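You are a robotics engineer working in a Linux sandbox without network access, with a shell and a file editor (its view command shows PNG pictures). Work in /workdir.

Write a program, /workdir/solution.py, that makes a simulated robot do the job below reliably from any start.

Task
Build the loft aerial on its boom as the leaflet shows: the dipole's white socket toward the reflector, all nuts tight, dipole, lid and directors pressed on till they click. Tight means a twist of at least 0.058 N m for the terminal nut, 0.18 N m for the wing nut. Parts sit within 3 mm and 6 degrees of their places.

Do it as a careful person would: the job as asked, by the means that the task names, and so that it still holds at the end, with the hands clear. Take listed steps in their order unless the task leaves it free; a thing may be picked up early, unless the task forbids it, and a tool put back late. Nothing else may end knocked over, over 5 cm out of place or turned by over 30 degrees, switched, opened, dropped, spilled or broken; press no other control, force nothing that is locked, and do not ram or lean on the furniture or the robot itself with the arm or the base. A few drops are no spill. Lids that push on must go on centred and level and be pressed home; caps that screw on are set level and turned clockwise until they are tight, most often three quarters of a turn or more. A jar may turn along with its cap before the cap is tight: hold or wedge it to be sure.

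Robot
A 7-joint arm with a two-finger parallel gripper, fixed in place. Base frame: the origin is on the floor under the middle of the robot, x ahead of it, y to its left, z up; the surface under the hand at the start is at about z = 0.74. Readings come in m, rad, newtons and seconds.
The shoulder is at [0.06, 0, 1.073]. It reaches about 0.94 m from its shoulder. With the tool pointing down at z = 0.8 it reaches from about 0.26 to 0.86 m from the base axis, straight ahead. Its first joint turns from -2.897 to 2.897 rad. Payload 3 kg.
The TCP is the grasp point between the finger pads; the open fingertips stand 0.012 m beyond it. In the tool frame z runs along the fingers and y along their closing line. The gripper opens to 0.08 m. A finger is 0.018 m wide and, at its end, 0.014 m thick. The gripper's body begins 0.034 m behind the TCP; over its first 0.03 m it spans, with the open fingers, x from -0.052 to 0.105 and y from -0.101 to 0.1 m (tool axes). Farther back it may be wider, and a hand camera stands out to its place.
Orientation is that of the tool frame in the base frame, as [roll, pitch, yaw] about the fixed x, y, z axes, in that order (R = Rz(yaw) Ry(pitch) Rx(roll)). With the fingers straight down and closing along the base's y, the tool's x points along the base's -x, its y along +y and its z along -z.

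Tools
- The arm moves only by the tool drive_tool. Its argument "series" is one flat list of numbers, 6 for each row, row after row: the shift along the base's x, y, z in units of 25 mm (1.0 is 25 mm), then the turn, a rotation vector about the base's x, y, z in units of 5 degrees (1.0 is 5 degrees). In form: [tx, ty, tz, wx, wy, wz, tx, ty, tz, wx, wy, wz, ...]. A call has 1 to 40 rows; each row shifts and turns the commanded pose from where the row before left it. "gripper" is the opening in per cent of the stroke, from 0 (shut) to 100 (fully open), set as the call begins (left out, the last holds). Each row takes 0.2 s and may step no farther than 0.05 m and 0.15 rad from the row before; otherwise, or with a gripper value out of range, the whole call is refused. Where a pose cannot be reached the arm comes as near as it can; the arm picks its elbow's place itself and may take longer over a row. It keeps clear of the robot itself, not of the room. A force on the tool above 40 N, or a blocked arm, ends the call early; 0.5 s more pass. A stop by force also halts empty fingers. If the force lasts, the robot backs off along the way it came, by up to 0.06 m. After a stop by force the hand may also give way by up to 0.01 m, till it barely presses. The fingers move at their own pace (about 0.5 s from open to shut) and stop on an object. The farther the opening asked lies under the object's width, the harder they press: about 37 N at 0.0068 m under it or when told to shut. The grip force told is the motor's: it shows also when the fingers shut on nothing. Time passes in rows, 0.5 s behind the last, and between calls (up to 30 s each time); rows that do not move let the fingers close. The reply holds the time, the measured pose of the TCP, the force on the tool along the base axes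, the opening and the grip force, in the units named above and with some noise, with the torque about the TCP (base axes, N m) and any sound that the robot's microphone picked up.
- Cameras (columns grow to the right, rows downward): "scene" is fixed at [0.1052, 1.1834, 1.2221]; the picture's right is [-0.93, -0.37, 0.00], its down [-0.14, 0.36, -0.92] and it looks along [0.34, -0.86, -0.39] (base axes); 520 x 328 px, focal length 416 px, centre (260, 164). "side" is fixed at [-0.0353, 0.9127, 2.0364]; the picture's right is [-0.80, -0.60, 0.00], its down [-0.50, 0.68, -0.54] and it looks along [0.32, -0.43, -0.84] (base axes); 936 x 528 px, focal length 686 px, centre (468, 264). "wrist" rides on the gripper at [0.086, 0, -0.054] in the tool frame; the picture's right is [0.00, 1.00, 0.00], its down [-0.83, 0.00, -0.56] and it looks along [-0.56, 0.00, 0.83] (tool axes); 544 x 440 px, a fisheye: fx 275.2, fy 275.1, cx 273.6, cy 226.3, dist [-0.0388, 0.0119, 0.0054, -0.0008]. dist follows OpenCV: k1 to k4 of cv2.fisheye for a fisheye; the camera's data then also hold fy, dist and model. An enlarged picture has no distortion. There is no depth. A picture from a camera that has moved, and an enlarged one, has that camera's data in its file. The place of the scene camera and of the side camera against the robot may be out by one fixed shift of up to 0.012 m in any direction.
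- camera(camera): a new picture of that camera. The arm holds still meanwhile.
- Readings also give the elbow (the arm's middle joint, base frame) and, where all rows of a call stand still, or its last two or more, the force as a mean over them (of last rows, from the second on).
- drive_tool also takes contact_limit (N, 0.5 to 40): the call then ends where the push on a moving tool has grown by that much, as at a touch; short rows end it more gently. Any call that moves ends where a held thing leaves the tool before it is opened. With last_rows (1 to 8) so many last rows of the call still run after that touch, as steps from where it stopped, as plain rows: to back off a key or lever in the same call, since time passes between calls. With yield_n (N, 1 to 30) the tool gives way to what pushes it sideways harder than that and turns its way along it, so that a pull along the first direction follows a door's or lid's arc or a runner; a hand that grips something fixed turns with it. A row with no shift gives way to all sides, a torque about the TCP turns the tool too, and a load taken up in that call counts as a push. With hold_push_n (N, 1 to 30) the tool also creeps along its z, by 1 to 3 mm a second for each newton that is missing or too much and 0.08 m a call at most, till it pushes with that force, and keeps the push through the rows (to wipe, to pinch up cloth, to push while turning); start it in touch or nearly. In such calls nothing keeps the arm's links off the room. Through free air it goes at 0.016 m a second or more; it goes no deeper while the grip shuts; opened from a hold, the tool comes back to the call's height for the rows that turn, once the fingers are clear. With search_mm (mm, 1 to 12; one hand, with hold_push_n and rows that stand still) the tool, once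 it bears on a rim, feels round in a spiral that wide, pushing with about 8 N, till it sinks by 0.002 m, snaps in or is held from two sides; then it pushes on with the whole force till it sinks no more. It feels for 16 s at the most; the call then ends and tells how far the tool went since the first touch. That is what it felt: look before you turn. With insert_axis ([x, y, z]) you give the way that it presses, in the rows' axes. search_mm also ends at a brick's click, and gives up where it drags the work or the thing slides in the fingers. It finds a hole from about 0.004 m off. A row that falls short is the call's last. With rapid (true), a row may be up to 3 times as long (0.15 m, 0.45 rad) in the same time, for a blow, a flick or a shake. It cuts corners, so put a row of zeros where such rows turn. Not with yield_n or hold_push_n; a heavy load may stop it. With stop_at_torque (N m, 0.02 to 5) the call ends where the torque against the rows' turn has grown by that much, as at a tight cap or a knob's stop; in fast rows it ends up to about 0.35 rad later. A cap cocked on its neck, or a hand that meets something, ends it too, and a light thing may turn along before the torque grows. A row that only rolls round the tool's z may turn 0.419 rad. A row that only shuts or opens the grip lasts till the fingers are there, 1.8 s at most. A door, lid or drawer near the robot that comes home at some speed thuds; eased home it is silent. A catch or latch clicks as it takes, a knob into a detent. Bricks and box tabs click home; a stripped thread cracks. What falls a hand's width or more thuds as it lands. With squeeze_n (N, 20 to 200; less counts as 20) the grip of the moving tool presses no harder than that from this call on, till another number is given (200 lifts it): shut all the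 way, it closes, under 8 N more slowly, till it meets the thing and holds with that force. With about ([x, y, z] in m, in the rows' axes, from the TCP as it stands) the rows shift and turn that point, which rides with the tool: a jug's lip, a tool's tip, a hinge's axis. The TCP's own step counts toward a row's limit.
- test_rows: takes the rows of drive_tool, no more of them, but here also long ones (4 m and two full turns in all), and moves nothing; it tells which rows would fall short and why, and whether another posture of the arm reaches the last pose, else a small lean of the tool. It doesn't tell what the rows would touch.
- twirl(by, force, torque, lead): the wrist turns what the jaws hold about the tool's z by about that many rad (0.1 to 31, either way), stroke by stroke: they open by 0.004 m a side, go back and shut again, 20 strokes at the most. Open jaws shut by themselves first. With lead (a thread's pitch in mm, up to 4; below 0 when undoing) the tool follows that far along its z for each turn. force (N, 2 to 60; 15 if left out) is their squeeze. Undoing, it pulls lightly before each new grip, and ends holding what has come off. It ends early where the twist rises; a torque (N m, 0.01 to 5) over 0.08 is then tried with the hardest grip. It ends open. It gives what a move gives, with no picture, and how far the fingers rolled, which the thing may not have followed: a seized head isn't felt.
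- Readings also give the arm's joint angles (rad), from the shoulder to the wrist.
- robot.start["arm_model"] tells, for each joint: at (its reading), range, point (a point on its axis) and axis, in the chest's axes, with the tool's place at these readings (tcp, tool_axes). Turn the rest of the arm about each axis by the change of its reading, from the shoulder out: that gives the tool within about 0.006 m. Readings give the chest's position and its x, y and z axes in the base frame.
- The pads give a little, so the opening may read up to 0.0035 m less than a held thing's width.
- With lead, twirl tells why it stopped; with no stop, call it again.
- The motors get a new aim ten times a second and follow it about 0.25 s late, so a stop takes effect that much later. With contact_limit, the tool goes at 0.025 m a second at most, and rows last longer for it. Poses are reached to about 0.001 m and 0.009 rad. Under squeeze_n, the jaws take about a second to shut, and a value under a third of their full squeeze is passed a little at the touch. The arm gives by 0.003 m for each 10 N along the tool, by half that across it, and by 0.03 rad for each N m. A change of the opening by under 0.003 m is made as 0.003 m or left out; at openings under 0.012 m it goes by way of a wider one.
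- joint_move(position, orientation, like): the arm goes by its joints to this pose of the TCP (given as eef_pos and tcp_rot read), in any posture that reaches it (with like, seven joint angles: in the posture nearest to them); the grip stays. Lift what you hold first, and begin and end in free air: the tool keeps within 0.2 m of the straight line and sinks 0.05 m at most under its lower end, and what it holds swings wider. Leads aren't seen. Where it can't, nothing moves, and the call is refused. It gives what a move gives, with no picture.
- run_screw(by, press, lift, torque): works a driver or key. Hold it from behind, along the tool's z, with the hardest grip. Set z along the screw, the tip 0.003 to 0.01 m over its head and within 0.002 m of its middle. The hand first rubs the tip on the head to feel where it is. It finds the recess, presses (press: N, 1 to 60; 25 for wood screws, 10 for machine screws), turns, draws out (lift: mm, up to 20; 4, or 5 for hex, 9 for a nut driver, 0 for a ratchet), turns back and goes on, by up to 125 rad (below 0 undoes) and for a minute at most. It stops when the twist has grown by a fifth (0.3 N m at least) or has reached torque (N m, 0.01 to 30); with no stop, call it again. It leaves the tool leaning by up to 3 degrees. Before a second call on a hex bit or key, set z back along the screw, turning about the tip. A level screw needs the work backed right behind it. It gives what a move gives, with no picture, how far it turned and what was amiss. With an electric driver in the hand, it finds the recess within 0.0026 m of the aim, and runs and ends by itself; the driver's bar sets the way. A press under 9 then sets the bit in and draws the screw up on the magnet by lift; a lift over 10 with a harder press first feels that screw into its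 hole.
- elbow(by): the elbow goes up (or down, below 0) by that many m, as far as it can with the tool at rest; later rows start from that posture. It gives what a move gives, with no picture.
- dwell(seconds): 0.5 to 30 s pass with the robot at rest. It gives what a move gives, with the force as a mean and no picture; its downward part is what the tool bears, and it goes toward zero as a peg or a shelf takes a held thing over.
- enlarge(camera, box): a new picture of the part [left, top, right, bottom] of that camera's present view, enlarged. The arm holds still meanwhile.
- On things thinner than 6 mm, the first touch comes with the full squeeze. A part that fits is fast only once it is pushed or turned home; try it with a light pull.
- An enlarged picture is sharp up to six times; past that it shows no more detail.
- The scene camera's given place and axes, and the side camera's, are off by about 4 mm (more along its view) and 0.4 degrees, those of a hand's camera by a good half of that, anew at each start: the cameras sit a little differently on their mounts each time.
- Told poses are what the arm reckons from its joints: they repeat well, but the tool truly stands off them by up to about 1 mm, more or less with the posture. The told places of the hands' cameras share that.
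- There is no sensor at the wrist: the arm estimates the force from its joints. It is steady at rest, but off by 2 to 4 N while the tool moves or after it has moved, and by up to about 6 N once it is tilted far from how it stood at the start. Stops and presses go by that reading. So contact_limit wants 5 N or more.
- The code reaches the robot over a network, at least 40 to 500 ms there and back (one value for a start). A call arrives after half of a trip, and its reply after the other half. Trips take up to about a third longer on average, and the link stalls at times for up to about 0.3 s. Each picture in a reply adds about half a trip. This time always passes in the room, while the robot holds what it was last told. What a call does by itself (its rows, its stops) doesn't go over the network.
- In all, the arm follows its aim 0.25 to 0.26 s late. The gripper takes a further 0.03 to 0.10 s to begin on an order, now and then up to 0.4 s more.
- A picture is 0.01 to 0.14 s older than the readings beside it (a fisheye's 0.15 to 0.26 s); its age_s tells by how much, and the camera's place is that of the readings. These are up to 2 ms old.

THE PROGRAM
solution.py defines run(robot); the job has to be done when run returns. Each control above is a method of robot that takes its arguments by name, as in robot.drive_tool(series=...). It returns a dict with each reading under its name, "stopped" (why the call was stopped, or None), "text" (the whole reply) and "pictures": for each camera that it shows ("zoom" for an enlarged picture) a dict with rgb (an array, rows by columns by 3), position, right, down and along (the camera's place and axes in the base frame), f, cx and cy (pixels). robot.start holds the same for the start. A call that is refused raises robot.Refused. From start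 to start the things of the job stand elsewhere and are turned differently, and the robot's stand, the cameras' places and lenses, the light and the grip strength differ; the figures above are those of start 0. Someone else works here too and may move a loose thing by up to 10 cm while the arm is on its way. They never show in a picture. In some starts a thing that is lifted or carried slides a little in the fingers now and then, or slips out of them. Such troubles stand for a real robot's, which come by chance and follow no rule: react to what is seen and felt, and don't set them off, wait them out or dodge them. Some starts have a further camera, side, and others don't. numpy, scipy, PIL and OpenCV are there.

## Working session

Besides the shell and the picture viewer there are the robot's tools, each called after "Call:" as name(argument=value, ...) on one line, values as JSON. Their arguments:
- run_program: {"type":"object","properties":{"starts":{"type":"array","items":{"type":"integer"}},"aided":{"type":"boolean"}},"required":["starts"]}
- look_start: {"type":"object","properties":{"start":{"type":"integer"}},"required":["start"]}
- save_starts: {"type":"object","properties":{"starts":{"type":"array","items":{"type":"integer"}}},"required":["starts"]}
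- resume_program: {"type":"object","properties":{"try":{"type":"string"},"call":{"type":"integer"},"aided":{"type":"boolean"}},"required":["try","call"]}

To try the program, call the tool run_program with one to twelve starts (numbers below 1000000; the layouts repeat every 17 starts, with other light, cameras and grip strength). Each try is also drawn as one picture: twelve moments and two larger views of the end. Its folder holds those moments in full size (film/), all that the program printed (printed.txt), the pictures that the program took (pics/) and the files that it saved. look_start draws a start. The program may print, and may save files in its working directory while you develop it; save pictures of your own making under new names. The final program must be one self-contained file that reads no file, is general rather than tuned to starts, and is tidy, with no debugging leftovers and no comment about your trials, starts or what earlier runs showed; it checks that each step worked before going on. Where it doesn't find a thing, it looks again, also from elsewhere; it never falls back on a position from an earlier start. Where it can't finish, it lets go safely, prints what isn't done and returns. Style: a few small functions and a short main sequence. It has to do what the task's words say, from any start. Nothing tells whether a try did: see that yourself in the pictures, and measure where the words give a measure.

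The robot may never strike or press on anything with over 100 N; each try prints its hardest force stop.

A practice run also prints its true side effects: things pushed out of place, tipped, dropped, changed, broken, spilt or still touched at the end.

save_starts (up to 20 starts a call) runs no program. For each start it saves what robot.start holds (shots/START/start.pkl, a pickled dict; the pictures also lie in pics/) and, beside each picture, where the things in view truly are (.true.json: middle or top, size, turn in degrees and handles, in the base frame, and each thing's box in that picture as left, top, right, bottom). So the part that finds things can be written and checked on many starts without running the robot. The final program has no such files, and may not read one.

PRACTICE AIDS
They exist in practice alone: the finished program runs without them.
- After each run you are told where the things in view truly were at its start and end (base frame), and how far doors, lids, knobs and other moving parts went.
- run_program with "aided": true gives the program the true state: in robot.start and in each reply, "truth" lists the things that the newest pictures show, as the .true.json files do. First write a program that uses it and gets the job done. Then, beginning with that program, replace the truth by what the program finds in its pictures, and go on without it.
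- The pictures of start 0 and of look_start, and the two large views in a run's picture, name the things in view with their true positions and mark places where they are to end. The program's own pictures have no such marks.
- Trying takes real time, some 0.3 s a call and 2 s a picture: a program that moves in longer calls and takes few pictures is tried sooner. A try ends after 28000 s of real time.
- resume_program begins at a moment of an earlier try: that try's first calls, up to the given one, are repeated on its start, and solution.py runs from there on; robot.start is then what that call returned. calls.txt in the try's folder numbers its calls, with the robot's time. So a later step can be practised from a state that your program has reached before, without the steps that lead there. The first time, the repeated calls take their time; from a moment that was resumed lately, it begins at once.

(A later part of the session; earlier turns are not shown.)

```bash
cd /workdir && ls && ls dev src && wc -l src/*.py && cat dev/build.sh && cat dev/main.py && cat dev/log.py && cat dev/inject2.py
```

```text
__pycache__
dev
pics
runs
shots
solution.py
src
start0
tmp
dev:
base.py
brief.sh
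build.sh
cal0.py
cal1.py
cal2.py
cal3.py
cal4.py
cal5.py
cal6.py
cal7.py
calls.sh
col.py
e1.py
e10.py
e11.py
e2.py
e3.py
e4.py
e5.py
e6.py
e7.py
e8.py
e9.py
fing0.py
fing1.py
fing2.py
inject.py
inject2.py
leaf.py
log.py
main.py
mech.py
mkposes.py
mont.py
ortho.py
recal.py
shapefit.py
show.sh
st_drop.py
st_turn.py
state.py
sub.py
t_boom.py
t_close.py
t_dist.py
t_ik.py
t_loc.py
t_p2.py
t_p3.py
t_p4.py
t_plan.py
t_r2.py
t_rest.py
t_so.py
t_survey.py
t_travel.py
t_under.py
t_why.py
tools.py
tri.py
v1.py

src:
a_geom.py
b_models.py
c_fit.py
d_arm.py
e_bench.py
f_find.py
g_plan.py
h_handle.py
i_mount.py
j_main.py
   161 src/a_geom.py
   178 src/b_models.py
   165 src/c_fit.py
   190 src/d_arm.py
   155 src/e_bench.py
   291 src/f_find.py
   295 src/g_plan.py
   244 src/h_handle.py
   173 src/i_mount.py
    76 src/j_main.py
  1928 total
#!/bin/bash
# build.sh main.py : joins the sources and a main part into solution.py
cd /workdir; cat src/[a-y]_*.py "$@" > solution.py; python3 -m py_compile solution.py && wc -l solution.py
_run, _do_step = run, do_step
def do_step(arm, bench, part):
    k = bench.parts.index(part)
    save_state(arm, bench, f's{k}'); log('==== STEP', k, part.kind.name, 't', arm.reading['time'])
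    _do_step(arm, bench, part)
def run(robot):
    robot = watch(robot)
    try:
        _run(robot)
    except Exception:
        log(traceback.format_exc()); print('EXCEPTION')
    log('END calls', CALLS[0])
    dump()

import pickle, time, traceback
LOG = open('log.txt', 'w')
VIEWS = []
def log(*a):
    print(*[np.round(np.asarray(x, float), 4).tolist() if isinstance(x, (np.ndarray, np.floating)) else (round(x, 4) if isinstance(x, float) else x) for x in a], file=LOG, flush=True)
class Kept:
    def __init__(s, v): s.__dict__.update({k: getattr(v, k) for k in ('rgb', 'f', 'centre', 'told', 'camera', 'tool', 'opening', 'tag', 'tc')})
_picture = Arm.picture
def picture(self, box):
    v = _picture(self, box); v.joints = self.joints; v.tag = ''; v.tc = self.table_colour; VIEWS.append(Kept(v)); return v
Arm.picture = picture
_call = Arm.call
SKIP = ('time','eef_pos','tcp_rot','contact_force','wrist_torque','gripper_width','grip_force','joint angles','elbow','chest position','chest axes',"joints allow a turn about the tool's z of",'truth','mean force')
NCALL = [0]
def call(self, name, **k):
    r = _call(self, name, **k)
    extra = [l for l in r['text'].split('\n') if l.split(':')[0] not in SKIP and l.strip()]
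    kk = {a: (len(b) // 6 if a == 'series' else b) for a, b in k.items() if a not in ('position', 'orientation', 'like')}
    log('   >', r['time'], name, kk, 'p', r['eef_pos'], 'F', r['contact_force'], 'Tz', r['wrist_torque'][2], 'w', r['gripper_width'], r['grip_force'], r['stopped'] or '', extra or '')
    return r
Arm.call = call
def dump(**more):
    keep = [dict(rgb=cv2.imencode('.png', v.rgb, [cv2.IMWRITE_PNG_COMPRESSION, 1])[1], f=v.f, centre=v.centre, told=v.told, camera=v.camera, tool=v.tool, opening=v.opening, tag=v.tag, tc=v.tc) for v in VIEWS]
    pickle.dump(dict(views=keep, **more), open('dump.pkl', 'wb'))

TRUTH = {}
LAST = []
CALLS = [0]
class Watch:
    def __init__(s, robot): s.robot = robot
    def __getattr__(s, k):
        f = getattr(s.robot, k)
        if not callable(f) or isinstance(f, type): return f
        def g(**a):
            r = f(**a); CALLS[0] += 1
            if k == 'enlarge':
                LAST[:] = r.get('truth') or []
                for x in LAST: TRUTH[(x['name'], tuple(x['centre']))] = x
            return r
        return g
watch = Watch
NAMES = {'red director': 'long director', 'yellow director': 'medium director', 'blue director': 'short director', 'lid': 'junction lid', 'dipole': 'folded dipole', 'reflector': 'reflector screen'}
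def check(kind, T):
    c = apply(T, kind.middle); xs = [x for x in LAST if x['name'] == NAMES.get(kind.name, kind.name)]
    if not xs: return ''
    x = min(xs, key=lambda x: np.linalg.norm(c - x['centre']))
    return f"[true d {((c - x['centre']) * 1000).round(1).tolist()} tilt {x['tilt']} yaw {x['yaw']} vs {heading(np.cross(T[:3, 1], Z)) if kind not in (WING_NUT, TERMINAL_NUT) else heading(T[:3, 0]):.1f}]"
def save_state(arm, bench, name):
    pickle.dump(dict(boom=bench.boom, leaflet=bench.leaflet, parts=[(p.pose, p.mounted) for p in bench.parts], kin=arm.kinematics.__dict__, lens={k: v for k, v in arm.lens.items()},
                     told_mount=arm.told_mount, correction=arm.correction, tc=arm.table_colour, calls=CALLS[0]), open(f'state_{name}.pkl', 'wb'))
    log('STATE', name, 'calls', CALLS[0], 'views', len(VIEWS))
def load_state(robot, path):
    S = pickle.load(open(path, 'rb')); arm = Arm.__new__(Arm); arm.robot, arm.reading = robot, robot.start
    arm.kinematics = Kinematics.__new__(Kinematics); arm.kinematics.__dict__.update(S['kin'])
    arm.aim, arm.lens, arm.told_mount, arm.correction, arm.table_colour = arm.tool, S['lens'], S['told_mount'], S['correction'], S['tc']
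    arm.snaps = 0
    bench = Bench(S['boom']); bench.leaflet = S['leaflet']; CALLS[0] = S['calls']
    for p, (T, m) in zip(bench.parts, S['parts']): p.pose, p.mounted = T, m
    return arm, bench
# practice only: lets each part fall once, over the boom
_carry, DROPPED, _do2 = carry, set(), do_step
def carry(arm, bench, part, goal, posture):
    k = bench.parts.index(part)
    if k in INJECT and k not in DROPPED and sum(p.mounted for p in bench.parts) >= min(k, AFTER):
        DROPPED.add(k); rng = np.random.default_rng(int(arm.reading['time'] * 10))
        room, load = bench.room(part), (part.shape, inv(part.grasp.tool))
        bodies = [(hand_shape(80), np.eye(4)), load]
        for _ in range(300):
            spot = apply(bench.boom, (min(0.42, STEPS[k][1][0, 3] + rng.uniform(-0.12, 0.08)), rng.uniform(-0.3, 0.6) * part.kind.radius, rng.uniform(0.035, 0.09)))
            T = turn(Z, rng.uniform(0, 360) if rng.random() < 0.4 else heading(bench.boom[:3, 0]) - heading(np.cross(part.pose[:3, 1], Z)) + rng.normal(0, 20) + rng.choice((0, 180))) @ part.pose
            T = shift(*(spot - apply(T, part.kind.middle))) @ T @ part.grasp.tool
            if not room.passable(bodies, [T, shift(z=0.05) @ T, shift(z=0.1) @ T], 0.012): continue
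            for i, q in reachable(arm.kinematics, room, [T]):
                travel(arm, room, T, q, [load]); arm.grip(0.08); arm.move(shift(z=0.05) @ arm.aim); arm.grip(0)
                raise Trouble('INJECTED drop of ' + part.kind.name)
    return _carry(arm, bench, part, goal, posture)
INJECT, AFTER = (0, 2, 3, 6, 7, 8, 9, 10, 11, 12), 0
def do_step(arm, bench, part):
    if part.kind not in (TERMINAL_NUT, WING_NUT): _do2(arm, bench, part)
```

```bash
cd /workdir && cat src/a_geom.py src/b_models.py src/c_fit.py
```

```text
"""Builds the loft aerial on its boom, in the order of the leaflet.

Every part has a small solid model. Parts are found by their colours in pictures of the hand's
camera and measured by fitting the model's edges, on the table and again between the fingers.
Grasps are chosen by testing a model of hand and arm against the models of all that was found.
"""
import contextlib
import functools
import itertools
import re

import cv2
import numpy as np
from scipy.ndimage import gaussian_filter
from scipy.spatial import ConvexHull, cKDTree
from scipy.spatial.transform import Rotation

MM = 0.001
X, Y, Z = np.eye(3)


# ---------------------------------------------------------------- poses (4 x 4 matrices)

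def shift(x=0.0, y=0.0, z=0.0):
    T = np.eye(4)
    T[:3, 3] = x, y, z
    return T


def turn(axis, degrees):
    T = np.eye(4)
    T[:3, :3] = Rotation.from_rotvec(np.radians(degrees) * np.asarray(axis, float)).as_matrix()
    return T


def nudge(step):
    """The pose given by a shift and a rotation vector."""
    T = shift(*step[:3])
    T[:3, :3] = Rotation.from_rotvec(step[3:6]).as_matrix()
    return T


def inv(T):
    out = np.eye(4)
    out[:3, :3] = T[:3, :3].T
    out[:3, 3] = -T[:3, :3].T @ T[:3, 3]
    return out


def apply(T, points):
    return np.asarray(points, float) @ T[:3, :3].T + T[:3, 3]


def rotvec(T):
    return Rotation.from_matrix(T[:3, :3]).as_rotvec()


def gap(A, B):
    """Distance (m) and angle (degrees) between two poses."""
    return np.linalg.norm(A[:3, 3] - B[:3, 3]), np.degrees(np.linalg.norm(rotvec(inv(A) @ B)))


def heading(v):
    return np.degrees(np.arctan2(v[1], v[0]))


def wrap(degrees):
    return (degrees + 180) % 360 - 180


def raised(T, z):
    return shift(z=max(0.0, z - T[2, 3])) @ T


def pointing_down(point, yaw, lean=0.0):
    """A tool pose. At yaw 0 the camera is on the -x side; a positive lean lowers the camera."""
    return shift(*point) @ turn(Z, yaw) @ turn(Y, 180 - lean)


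# ---------------------------------------------------------------- solid models

def box(x, y, z):
    return np.array(list(itertools.product(x, y, z)), float)


def rod(a, b, radius, sides=32):
    a, b = np.array(a, float), np.array(b, float)
    u = np.cross(b - a, X if abs((b - a)[0]) < 0.9 * np.linalg.norm(b - a) else Z)
    v = np.cross(b - a, u)
    angles = np.linspace(0, 2 * np.pi, sides, endpoint=False)[:, None]
    ring = np.cos(angles) * u / np.linalg.norm(u) + np.sin(angles) * v / np.linalg.norm(v)
    return np.vstack([a + radius * ring, b + radius * ring])


def post(x, y, z, radius):
    return rod((x, y, z[0]), (x, y, z[1]), radius)


def plate(outline, y):
    """A flat solid with this outline in x and z."""
    return np.array([(x, side, z) for x, z in outline for side in y], float)


class Shape:
    """A union of convex solids, each given as (colour, corner points in mm)."""

    def __init__(self, solids, spacing=1.0):
        self.colours = np.array([colour for colour, _ in solids])
        self.solids = [points * MM for _, points in solids]
        self.corners = np.vstack(self.solids)
        self.low, self.high = self.corners.min(0), self.corners.max(0)
        hulls = [ConvexHull(points) for points in self.solids]
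        planes = [np.unique(hull.equations.round(7), axis=0) for hull in hulls]
        self.planes = np.vstack(planes)
        self.first_plane = np.cumsum([0] + [len(p) for p in planes[:-1]])
        edges = [edge_points(hull, spacing * MM) for hull in hulls]
        self.points, self.tangents, self.face_a, self.face_b = np.vstack(edges).transpose(1, 0, 2)
        self.edge_colours = np.repeat(self.colours, [len(e) for e in edges])
        self.sharp = (self.face_a * self.face_b).sum(1) < 0.85
        grain = max(4, 4 * spacing) * MM
        surface = np.vstack([self.corners, self.points] + [face_points(hull, 0.7 * grain) for hull in hulls])
        self.cloud = surface[np.unique((surface / grain).round(), axis=0, return_index=True)[1]]

    def clearance(self, points, most):
        """How far the nearest of the points stays outside, up to a most."""
        for axis in (2, 0, 1):
            points = points[(points[:, axis] > self.low[axis] - most) & (points[:, axis] < self.high[axis] + most)]
        heights = points @ self.planes[:, :3].T + self.planes[:, 3]
        return np.maximum.reduceat(heights, self.first_plane, axis=1).min(initial=most)

    def hides(self, points, eye, margin=-0.05 * MM):
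        """For each point, whether the shape lies between it and the eye."""
        near = (points @ self.planes[:, :3].T + self.planes[:, 3] - margin).astype(np.float32)
        slope = (self.planes[:, :3] @ eye + self.planes[:, 3] - margin).astype(np.float32) - near
        crossing = -near / np.where(slope == 0, 1e-12, slope)
        enter = np.maximum.reduceat(np.where(slope < 0, crossing, 0), self.first_plane, axis=1)
        leave = np.minimum.reduceat(np.where(slope >= 0, crossing, 1), self.first_plane, axis=1)
        return (np.maximum(enter, 0) < np.minimum(leave, 1)).any(1)


def edge_points(hull, spacing):
    """Points along a hull's edges, each with its tangent and the normals on both sides."""
    found, run = [], 0.0
    normals = hull.equations[:, :3]
    for i, neighbours in enumerate(hull.neighbors):
        for k, j in enumerate(neighbours):
            if j > i and normals[i] @ normals[j] < 0.99999:
                a, b = hull.points[np.delete(hull.simplices[i], k)]
                length = np.linalg.norm(b - a)
                run += length / spacing
                count, run = int(run), run % 1
                found += [(a + (b - a) * (n + 0.5) / count, (b - a) / length, normals[i], normals[j])
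                          for n in range(count)]
    return np.array(found).reshape(-1, 4, 3)


def face_points(hull, spacing):
    triangles = hull.points[hull.simplices]
    areas = np.linalg.norm(np.cross(triangles[:, 1] - triangles[:, 0], triangles[:, 2] - triangles[:, 0]), axis=1)
    triangles = np.repeat(triangles, (areas / spacing ** 2).astype(int), axis=0)
    return np.einsum("ni,nij->nj", np.random.default_rng(0).dirichlet(np.ones(3), len(triangles)), triangles)


# ---------------------------------------------------------------- the aerial, the leaflet and the hand (mm)

SIDES = (-1, 1)
LOOKS_LIKE = {"black": "light", "yellow": "gold"}
TABLE_Z, BOOM_HEIGHT = 0.7404, 0.08
DIPOLE_X, TERMINAL_Y = 80, 19
DIRECTOR_X = (140, 190, 240, 290, 340, 390, 440)


def boom_shape():
    """Origin at the foot of the stud, x toward the directors."""
    solids = [("light", box((-58.5, 454.5), (-7.3, 7.3), (-14.8, 0))), ("light", post(0, 0, (-1, 10.5), 3))]
    solids += [("black", box(x, (-7.5, 7.5), (-15, 0.1))) for x in ((-61, -58.5), (454.5, 457))]
    solids += [("light", post(x, 0, (-1, 4.3), 2.5)) for x in (DIPOLE_X,) + DIRECTOR_X]
    for x in (39.5, 364.5):
        solids += [("foot", box((x - 19.6, x + 19.6), (-34.6, 34.6), (-80, -75.6))),
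                   ("foot", post(x, 0, (-76, -15), 11))]
    return Shape(solids, 1.5)


def reflector_shape():
    """Origin under the bracket's hole, where it rests on the boom."""
    solids = [("light", box((-43, 17), (-9.7, 9.7), (0, 2))), ("hole", post(0, 0, (1.9, 2.05), 3.9))]
    solids += [("mirror", box((-44.8, -42.8), (-120, 120), (z, z + 9.8))) for z in (20.2, 40.2)]
    solids += [("mirror", box((-44.8, -42.8), (-22, 22), (0, 50)))]
    for s in SIDES:
        solids += [("mirror", box((-43, 17), (7.8 * s, 9.7 * s), (-12, 1))),
                   ("light", box((-43, -17.3), (12 * s, 120 * s), (-40, -38.4)))]
        solids += [("mirror", box((-44.8, -42.8), (12 * s, 120 * s), (z, z + 9.8))) for z in (-40, -19.9, 0.1)]
        solids += [("mirror", box((-44.8, -42.8), (a * s, b * s), (-40, 50))) for a, b in ((9, 22), (111, 120))]
    return Shape(solids, 1.5)


def wing_nut_shape():
    wing = np.array([(6.4, 1.1), (11.5, 3.3), (17.1, 12), (16, 17.7), (11.5, 17.9), (6.4, 9.7)])
    return Shape([("gold", post(0, 0, (0, 9.2), 6.9))]
                 + [("gold", plate(wing * (s, 1), (-1.5, 1.5))) for s in SIDES], 0.5)


def dipole_shape():
    """Origin where it rests on the boom; the socket points along -x."""
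    solids = [("black", box((-23.8, 23.8), (-34.8, 34.8), (0, 12))),
              ("black", box((-21.7, 21.7), (-32.7, 32.7), (11, 15))), ("light", rod((-23, 0, 7), (-38, 0, 7), 5))]
    arc = [(16 * np.cos(a), 102 + 16 * np.sin(a)) for a in np.linspace(0, np.pi, 5)]
    for s in SIDES:
        solids += [("black", box((-20, 20), (7.8 * s, 11 * s), (-12, 1))),
                   ("gold", post(0, TERMINAL_Y * s, (14, 24), 2)),
                   ("tube", rod((16 * s, -102, 8), (16 * s, 102, 8), 4, sides=8))]
        solids += [("tube", rod((a[0], s * a[1], 8), (b[0], s * b[1], 8), 4, sides=8)) for a, b in zip(arc, arc[1:])]
    return Shape(solids, 1.0)


def board_shape():
    solids = [("green", box((-16, 16), (-28, 28), (0, 1.6))), ("coil", box((-7, 7), (-5, 5), (1, 13.6)))]
    return Shape(solids + [("hole", post(0, TERMINAL_Y * s, (-0.05, 1.65), 2.85)) for s in SIDES], 0.7)


def terminal_nut_shape():
    return Shape([("gold", post(0, 0, (0, 5), 5.1)), ("gold", post(0, 0, (3.8, 18.2), 7.1)),
                  ("hole", post(0, 0, (-0.05, 18.25), 2.2))], 0.5)


def lid_shape():
    """The thin second solid stands for the rim of its opening."""
    return Shape([("light", box((-23.8, 23.8), (-34.8, 34.8), (0, 30))),
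                  ("light", box((-21.8, 21.8), (-32.8, 32.8), (-0.05, 0.1)))], 1.0)


def director_shape(colour, length):
    """Origin where it rests on the boom; the rod lies along y."""
    solids = [(colour, box((-9.9, 9.9), (-11.9, 11.9), (0, 16.7)))]
    solids += [(colour, box((-9.9, 9.9), (7.9 * s, 11.9 * s), (-12, 0))) for s in SIDES]
    for s in SIDES:
        joint = (0, s * (length / 2 - 4), 10.8)
        solids += [("tube", rod((0, 11 * s, 10.8), joint, 4, sides=8)), (colour, rod(joint, (0, s * length / 2, 10.8), 4.5, sides=12))]
    return Shape(solids, 0.8)


def leaflet_shape():
    """Origin in the middle of its lower edge; it leans back along x."""
    return Shape([("paper", plate(((0, 0), (1, 4), (147, 269), (149, 268), (3, 0)), (-210, 210))),
                  ("prop", plate(((10, 0), (135, 240), (193, 0)), (-170, 170))),
                  ("prop", box((3, 193), (-218, 218), (0, 1)))], 3.0)


def finger_shape():
    """What the camera sees of a finger, with its pad's face at y = 0."""
    return Shape([("pad", box((-8.65, 8.65), (-0.3, 9.1), (-7.5, 7.5))),
                  ("finger", box((-8.65, 8.65), (9.1, 14), (-7.5, 7.5))),
                  ("shank", np.vstack([box((-8.65, 8.65), (8, 15), (-7.5,)), box((-10, 10), (19, 33), (-27,))]))], 0.4)


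@functools.lru_cache(maxsize=None)
def hand_shape(opening, seen=False):
    """The room that the hand takes up, in the tool's frame, or just what of it the camera sees."""
    y, solids = opening / 2, [box((-21, 21), (-103, 103), (-50, -34.5))]
    for s in SIDES:
        solids += [box((-9, 9), (s * y, s * (y + 15)), (-7.5, 9 if seen else 12)),
                   np.vstack([box((-9, 9), (s * y, s * (y + 15)), (-4,)),
                              box((-10, 10), (s * (y + 8), s * (y + (32 if seen else 25.5))), (-22, -34))])]
    if not seen:
        solids += [box((-32, 32), (-104, 104), (-115, -50)), box((-52, 52), (-90, 90), (-165, -115)),
                   plate(((94, -47), (115, -76), (95, -90), (73, -61)), (-16, 16)),
                   box((30, 90), (-8, 8), (-105, -68)), box((-53, -30), (-30, 30), (-90, -43))]
    return Shape([("hand", solid) for solid in solids], 20.0)


BOOM, LEAFLET, FINGER = boom_shape(), leaflet_shape(), finger_shape()
NEXT_TABLE = Shape([("clutter", box((-560, -420), (-200, 85), (0, 25)))], 3.0)


class Hold:
    """A place for the TCP on a part and the axis that the fingers close along. A firm hold serves
    for mounting. To clear the table, the hand may take it higher by its slack. In a rough hold the
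    part may turn as the fingers close, by about its twist."""

    def __init__(self, point, axis, width, firm=False, slack=4.5, twist=0.0):
        self.point, self.axis, self.width = np.array(point) * MM, axis, width * MM
        self.firm, self.slack, self.twist, self.rough = firm, slack * MM, twist, bool(twist)


class Kind:
    """A kind of part. Its rests are the ways it can lie on a table: upright, then tipped ever
    farther; the first few are usual. Its twins are the turns about its upright that leave it the same."""

    def __init__(self, name, shape, colour, holds=(), tips=(), usual=1, twins=(0, 180)):
        self.name, self.shape, self.colour, self.holds, self.usual = name, shape, colour, holds, usual
        self.twins = [turn(Z, angle) for angle in twins]
        self.middle = (shape.low + shape.high) / 2
        self.radius = np.linalg.norm(shape.corners - self.middle, axis=1).max()
        self.rests = [self.resting(T) for T in (np.eye(4), *tips)]

    def resting(self, T):
        """The turned part with its middle over the origin and its lowest point at z = 0."""
        return shift(*-apply(T, self.middle)[:2], -apply(T, self.shape.corners)[:, 2].min()) @ T


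def director_kind(colour, length):
    holds = [Hold((0, 0, z), X, 19.8, firm=True) for z in (13, 23)]
    holds += [Hold((17 * s, 0, 3.2), Y, 23.8, slack=2.5) for s in SIDES]
    holds += [Hold((0, 0, z), Y, 23.8, slack=6.5) for z in (-4.5, -9)]
    holds += [Hold((0, y * s, 10.8), axis, 8, slack=10) for y in (25, 42, length / 2 - 6) for s in SIDES for axis in (X, Z)]
    return Kind(f"{colour} director", director_shape(colour, length), LOOKS_LIKE.get(colour, colour), holds,
                tips=[turn(Y, 90), turn(Y, 180)], usual=2)


REFLECTOR = Kind("reflector", reflector_shape(), "light", tips=[turn(Y, 39), turn(Y, -90)], twins=(0,), holds=[
    Hold((-43.8, 0, 38), X, 2, firm=True), Hold((0, 0, -4), Y, 19.4, slack=10),
    *(Hold((-43.8, 45 * s, 45), X, 2) for s in SIDES)])
WING_NUT = Kind("wing nut", wing_nut_shape(), "gold", usual=5,
                tips=[turn(X, 90) @ turn(Z, roll) for roll in (0, 18.5, -18.5)] + [turn(X, 121)], holds=[
    Hold((0, 0, 15.5), Y, 13.8, firm=True), Hold((0, 0, 14.5), X, 34.2, slack=14), Hold((0, 0, 6.6), Z, 13.3, slack=10),
    *(Hold((-2.3 * s, 0, 10.5), turn(Y, 38 * s)[:3, 0], 30.3, slack=10) for s in SIDES)])
DIPOLE = Kind("dipole", dipole_shape(), "light", tips=[turn(Y, a) for a in (90, 158, 197.5)], twins=(0,), holds=[
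    Hold((0, 0, 10), Y, 69.6, firm=True), Hold((-35, 0, 7), Y, 10, slack=10), Hold((-40, 0, 9), Y, 10),
    *(Hold((0, y * s, 8), X, width) for y, width in ((22, 47.6), (48, 40), (66, 40), (82, 40)) for s in SIDES)])
BOARD = Kind("matching board", board_shape(), "green", tips=[turn(Y, 127), turn(X, 152.5), turn(Y, 180)], holds=[
    Hold((0, 0, 15), X, 14, firm=True), Hold((0, 0, 17), Y, 10),
    Hold((0, 0, 0.8), X, 32, slack=8), Hold((0, 0, 0.8), Y, 56, slack=8)])
TERMINAL_NUT = Kind("terminal nut", terminal_nut_shape(), "gold", tips=[turn(X, 90), turn(X, 180)], usual=2,
                    twins=range(0, 360, 30), holds=[
    *(Hold((0, 0, 24.7), turn(Z, angle)[:3, 0], 14, firm=True) for angle in range(0, 180, 30)),
    Hold((0, 0, 11), X, 14, slack=10), Hold((0, 0, 9), Z, 18, slack=10)])
LID = Kind("lid", lid_shape(), "light", tips=[turn(Y, 90), turn(X, 90), turn(Y, 180)], holds=[
    Hold((0, 0, 22), X, 47.6, firm=True), Hold((0, 0, 22), Y, 69.6, slack=10),
    *(Hold((0, 22 * s, 22), X, 47.6, slack=10) for s in SIDES)])
LONG, MEDIUM, SHORT = director_kind("red", 170), director_kind("yellow", 150), director_kind("blue", 130)
KINDS = (REFLECTOR, WING_NUT, DIPOLE, BOARD, TERMINAL_NUT, LID, LONG, MEDIUM, SHORT)
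LOOK_ALIKES = ((LONG,), (SHORT,), (BOARD,), (MEDIUM, WING_NUT, TERMINAL_NUT), (LID, DIPOLE, REFLECTOR))
SHEET = Kind("leaflet", LEAFLET, "paper", twins=(0,))

# The leaflet's steps: each kind with its seat in the boom's frame.
STEPS = [(kind, shift(*np.array(seat) * MM)) for kind, seat in (
    (REFLECTOR, (0, 0, 0)), (WING_NUT, (0, 0, 2)), (DIPOLE, (DIPOLE_X, 0, 0)), (BOARD, (DIPOLE_X, 0, 16)),
    *((TERMINAL_NUT, (DIPOLE_X, TERMINAL_Y * s, 17.6)) for s in SIDES), (LID, (DIPOLE_X, 0, 12)),
    *zip([LONG] * 2 + [MEDIUM] * 2 + [SHORT] * 3, [(x, 0, 0) for x in DIRECTOR_X]))]


# ---------------------------------------------------------------- pictures

COLOURS = ("light", "paper", "gold", "red", "blue", "green")
VAGUE = ("tube", "coil", "prop", "shank", "hand")


def ramp(value, start, end):
    return np.clip((value - start) / (end - start), 0, 1)


def colour_maps(rgb, table_colour):
    """How much each pixel looks like each of COLOURS, judged by its hue against the table's."""
    red, green, blue = np.moveaxis(np.log(rgb + 8) - np.log(table_colour + 8), -1, 0)
    u, v = red - green, blue - green
    greyer, yellower = 0.62 * v - 0.79 * u, -0.62 * u - 0.79 * v
    light = ramp(greyer, 0.06, 0.13) * ramp(greyer, 0.36, 0.28) * ramp(np.abs(yellower), 0.12, 0.07)
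    white = ramp(np.minimum(red, blue), 0.4, 0.65) * ramp(yellower, 0.11, 0.06)
    paper = cv2.morphologyEx(ramp(green - np.median(green), 0.3, 0.6), cv2.MORPH_CLOSE, np.ones((15, 15)))
    return np.dstack([np.maximum(light, white), paper, ramp(yellower, 0.04, 0.11) * ramp(u, -0.26, -0.2),
                      ramp(u, 0.12, 0.28) * ramp(v, -0.3, -0.2), ramp(v, 0.2, 0.3),
                      ramp(u, -0.25, -0.4) * ramp(v, 0.1, 0.03)]).astype(np.float32)


class View:
    """An enlarged (undistorted) picture of the hand's camera with the poses that go with it."""

    def __init__(self, picture, tool, opening, table_colour=None):
        self.rgb, self.tool, self.opening = picture["rgb"], tool, opening
        self.f, self.centre = picture["f"], np.array([picture["cx"], picture["cy"]]) - 0.5
        self.camera = self.told = camera_pose(picture)
        self.smooth = cv2.GaussianBlur(self.rgb.astype(np.float32), (0, 0), 0.9)
        self.middle_colour = np.median(self.smooth[::4, ::4], axis=(0, 1))
        self.colours = colour_maps(self.smooth, self.middle_colour if table_colour is None else table_colour)
        self.layers = np.dstack([self.smooth, 100 * self.colour("gold"), 100 * self.colour("paper")]).astype(np.float32)

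    eye = property(lambda self: self.camera[:3, 3])

    def colour(self, name):
        return self.colours[..., COLOURS.index(name)]

    def project(self, points):
        q = apply(inv(self.camera), points)
        return self.centre + self.f * q[..., :2] / np.maximum(q[..., 2:], 1e-3)

    def shows(self, pixels, border=3):
        return ((pixels > border) & (pixels < np.array(self.rgb.shape[1::-1]) - 1 - border)).all(-1)

    def fingers(self):
        return [(FINGER, self.tool @ turn(Z, a) @ shift(y=self.opening / 2)) for a in (0, 180)]

    def hand(self):
        return [(hand_shape(round(self.opening / MM), seen=True), self.tool)]

    def top_view(self, image, frame, cells):
        """An image of this view laid onto the plane z = 0 of a frame (rows y, columns x)."""
        grid = np.stack(np.meshgrid(cells, cells, [0.0]), -1)[:, :, 0]
        return cv2.remap(image, self.project(apply(frame, grid)).astype(np.float32), None, cv2.INTER_LINEAR)

    def uncovered(self, things, margin=2):
        """1 where the picture shows none of the things, else 0."""
        mask = np.ones(self.rgb.shape[:2], np.float32)
        for shape, T in things:
            for solid in shape.solids:
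                points = apply(T, solid)
                if apply(inv(self.camera), points)[:, 2].max() > 0.01:
                    fill(mask, self.project(points), 0)
        return cv2.erode(mask, np.ones((2 * margin + 1,) * 2))


def fill(image, pixels, value):
    cv2.fillConvexPoly(image, cv2.convexHull((np.clip(pixels, -3e4, 3e4) * 8).astype(np.int32)), value, shift=3)


def camera_pose(picture):
    T = shift(*picture["position"])
    T[:3, :3] = Rotation.from_matrix(np.column_stack([picture[k] for k in ("right", "down", "along")])).as_matrix()
    return T


# ---------------------------------------------------------------- fitting models to a picture's edges

def outline(view, shape, T, blockers, limit=500):
    """Indices of the shape's edge points that the view shows. Of brass only the rim counts."""
    eye = apply(inv(T), view.eye)
    sight = eye - shape.points
    front_a, front_b = (shape.face_a * sight).sum(1) > 0, (shape.face_b * sight).sum(1) > 0
    crease = shape.sharp & front_a & (shape.edge_colours != "gold")
    index = np.flatnonzero(((front_a != front_b) | crease) & ~np.isin(shape.edge_colours, VAGUE))
    index = index[view.shows(view.project(apply(T, shape.points[index])))]
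    index = index[::len(index) // (3 * limit) + 1]
    index = index[~shape.hides(shape.points[index], eye)]
    index = index[np.unique(view.project(apply(T, shape.points[index])) // 4, axis=0, return_index=True)[1]]
    for other, pose in blockers:
        local = apply(inv(pose) @ T, shape.points[index])
        index = index[~other.hides(local, apply(inv(pose), view.eye), 0.5 * MM)]
    return index


class Edges:
    """The steps in brightness or colour found across each visible model edge, within three widths."""

    def __init__(self, view, shape, T, blockers, width):
        index = outline(view, shape, T, blockers)
        self.points = shape.points[index]
        self.pixels = view.project(apply(T, self.points))
        along = view.project(apply(T, self.points + 0.1 * MM * shape.tangents[index])) - self.pixels
        along /= np.linalg.norm(along, axis=1, keepdims=True) + 1e-9
        self.normals = along[:, ::-1] * (1, -1)
        self.offsets = self.strengths = np.zeros((0, 1))
        self.width = 1.0
        if len(index):
            self.width = max(1.0, width * view.f / np.median(np.linalg.norm(apply(T, self.points) - view.eye, axis=1)))
            reach = int(3 * self.width) + 2
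            gold, paper = (shape.edge_colours[index] == name for name in ("gold", "paper"))
            layers = np.column_stack([~(gold | paper)] * 3 + [gold, paper])[:, None]
            self.search(view, along, np.arange(-reach, reach + 1), layers)

    def search(self, view, along, steps, layers):
        line = self.pixels[:, None] + steps[:, None] * self.normals[:, None]
        profile = layers * sum(cv2.remap(view.layers, (line + k * along[:, None]).astype(np.float32), None,
                                         cv2.INTER_LINEAR, borderMode=cv2.BORDER_REPLICATE) for k in (-2, 0, 2)) / 3
        slope = np.linalg.norm(profile[:, 2:] - profile[:, :-2], axis=2)
        before, here, after = slope[:, :-2], slope[:, 1:-1], slope[:, 2:]
        peak = (here > before) & (here >= after)
        self.offsets = steps[2:-2] + peak * 0.5 * (after - before) / (np.abs(2 * here - before - after) + 1e-6)
        contrast = (here / (profile[:, 2:-2].sum(2) / 3 + np.where(layers[..., 0], 40, 150))) ** 2
        self.strengths = peak * contrast / (contrast + 0.15 ** 2)

    def misfit(self, view, T):
        """How far each edge point has moved across its edge, in widths."""
        return ((view.project(apply(T, self.points)) - self.pixels) * self.normals).sum(1) / self.width

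    def match(self, misfit):
        """The way to the likeliest step from each edge point, and how far to trust it."""
        way = self.offsets / self.width - misfit[:, None]
        weight = self.strengths * np.exp(-0.5 * way ** 2)
        total = weight.sum(1)
        return (weight * way).sum(1) / (total + 1e-9), total / (total + 0.25)


def fit(scene, spread, widths, start=0.0):
    """Finds the parameters for which scene(parameters), a list of (view, shape, pose, blockers),
    lies best on the pictures' edges, looking for them within ever smaller widths (mm). Returns them
    with the share of edge points that found an edge."""
    spread = np.asarray(spread, float)
    values = np.zeros(len(spread)) + start
    for width in widths:
        edges = [Edges(*item, width * MM) for item in scene(values)]

        def misfits(at):
            return [e.misfit(view, T) for e, (view, _, T, _) in zip(edges, scene(at))]

        here = np.concatenate(misfits(values))
        if len(here) < 10:
            return values, 0.0
        slopes = np.column_stack([(np.concatenate(misfits(values + 0.01 * step)) - here) / 0.01
                                  for step in np.diag(spread)])
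        for _ in range(6):
            way, trust = np.hstack([e.match(m) for e, m in zip(edges, misfits(values))])
            weighted = slopes.T * trust / 9
            values = values + spread * np.linalg.solve(weighted @ slopes + np.eye(len(spread)),
                                                       weighted @ way - values / spread)
    return values, float(np.mean(trust > 0.4))
```

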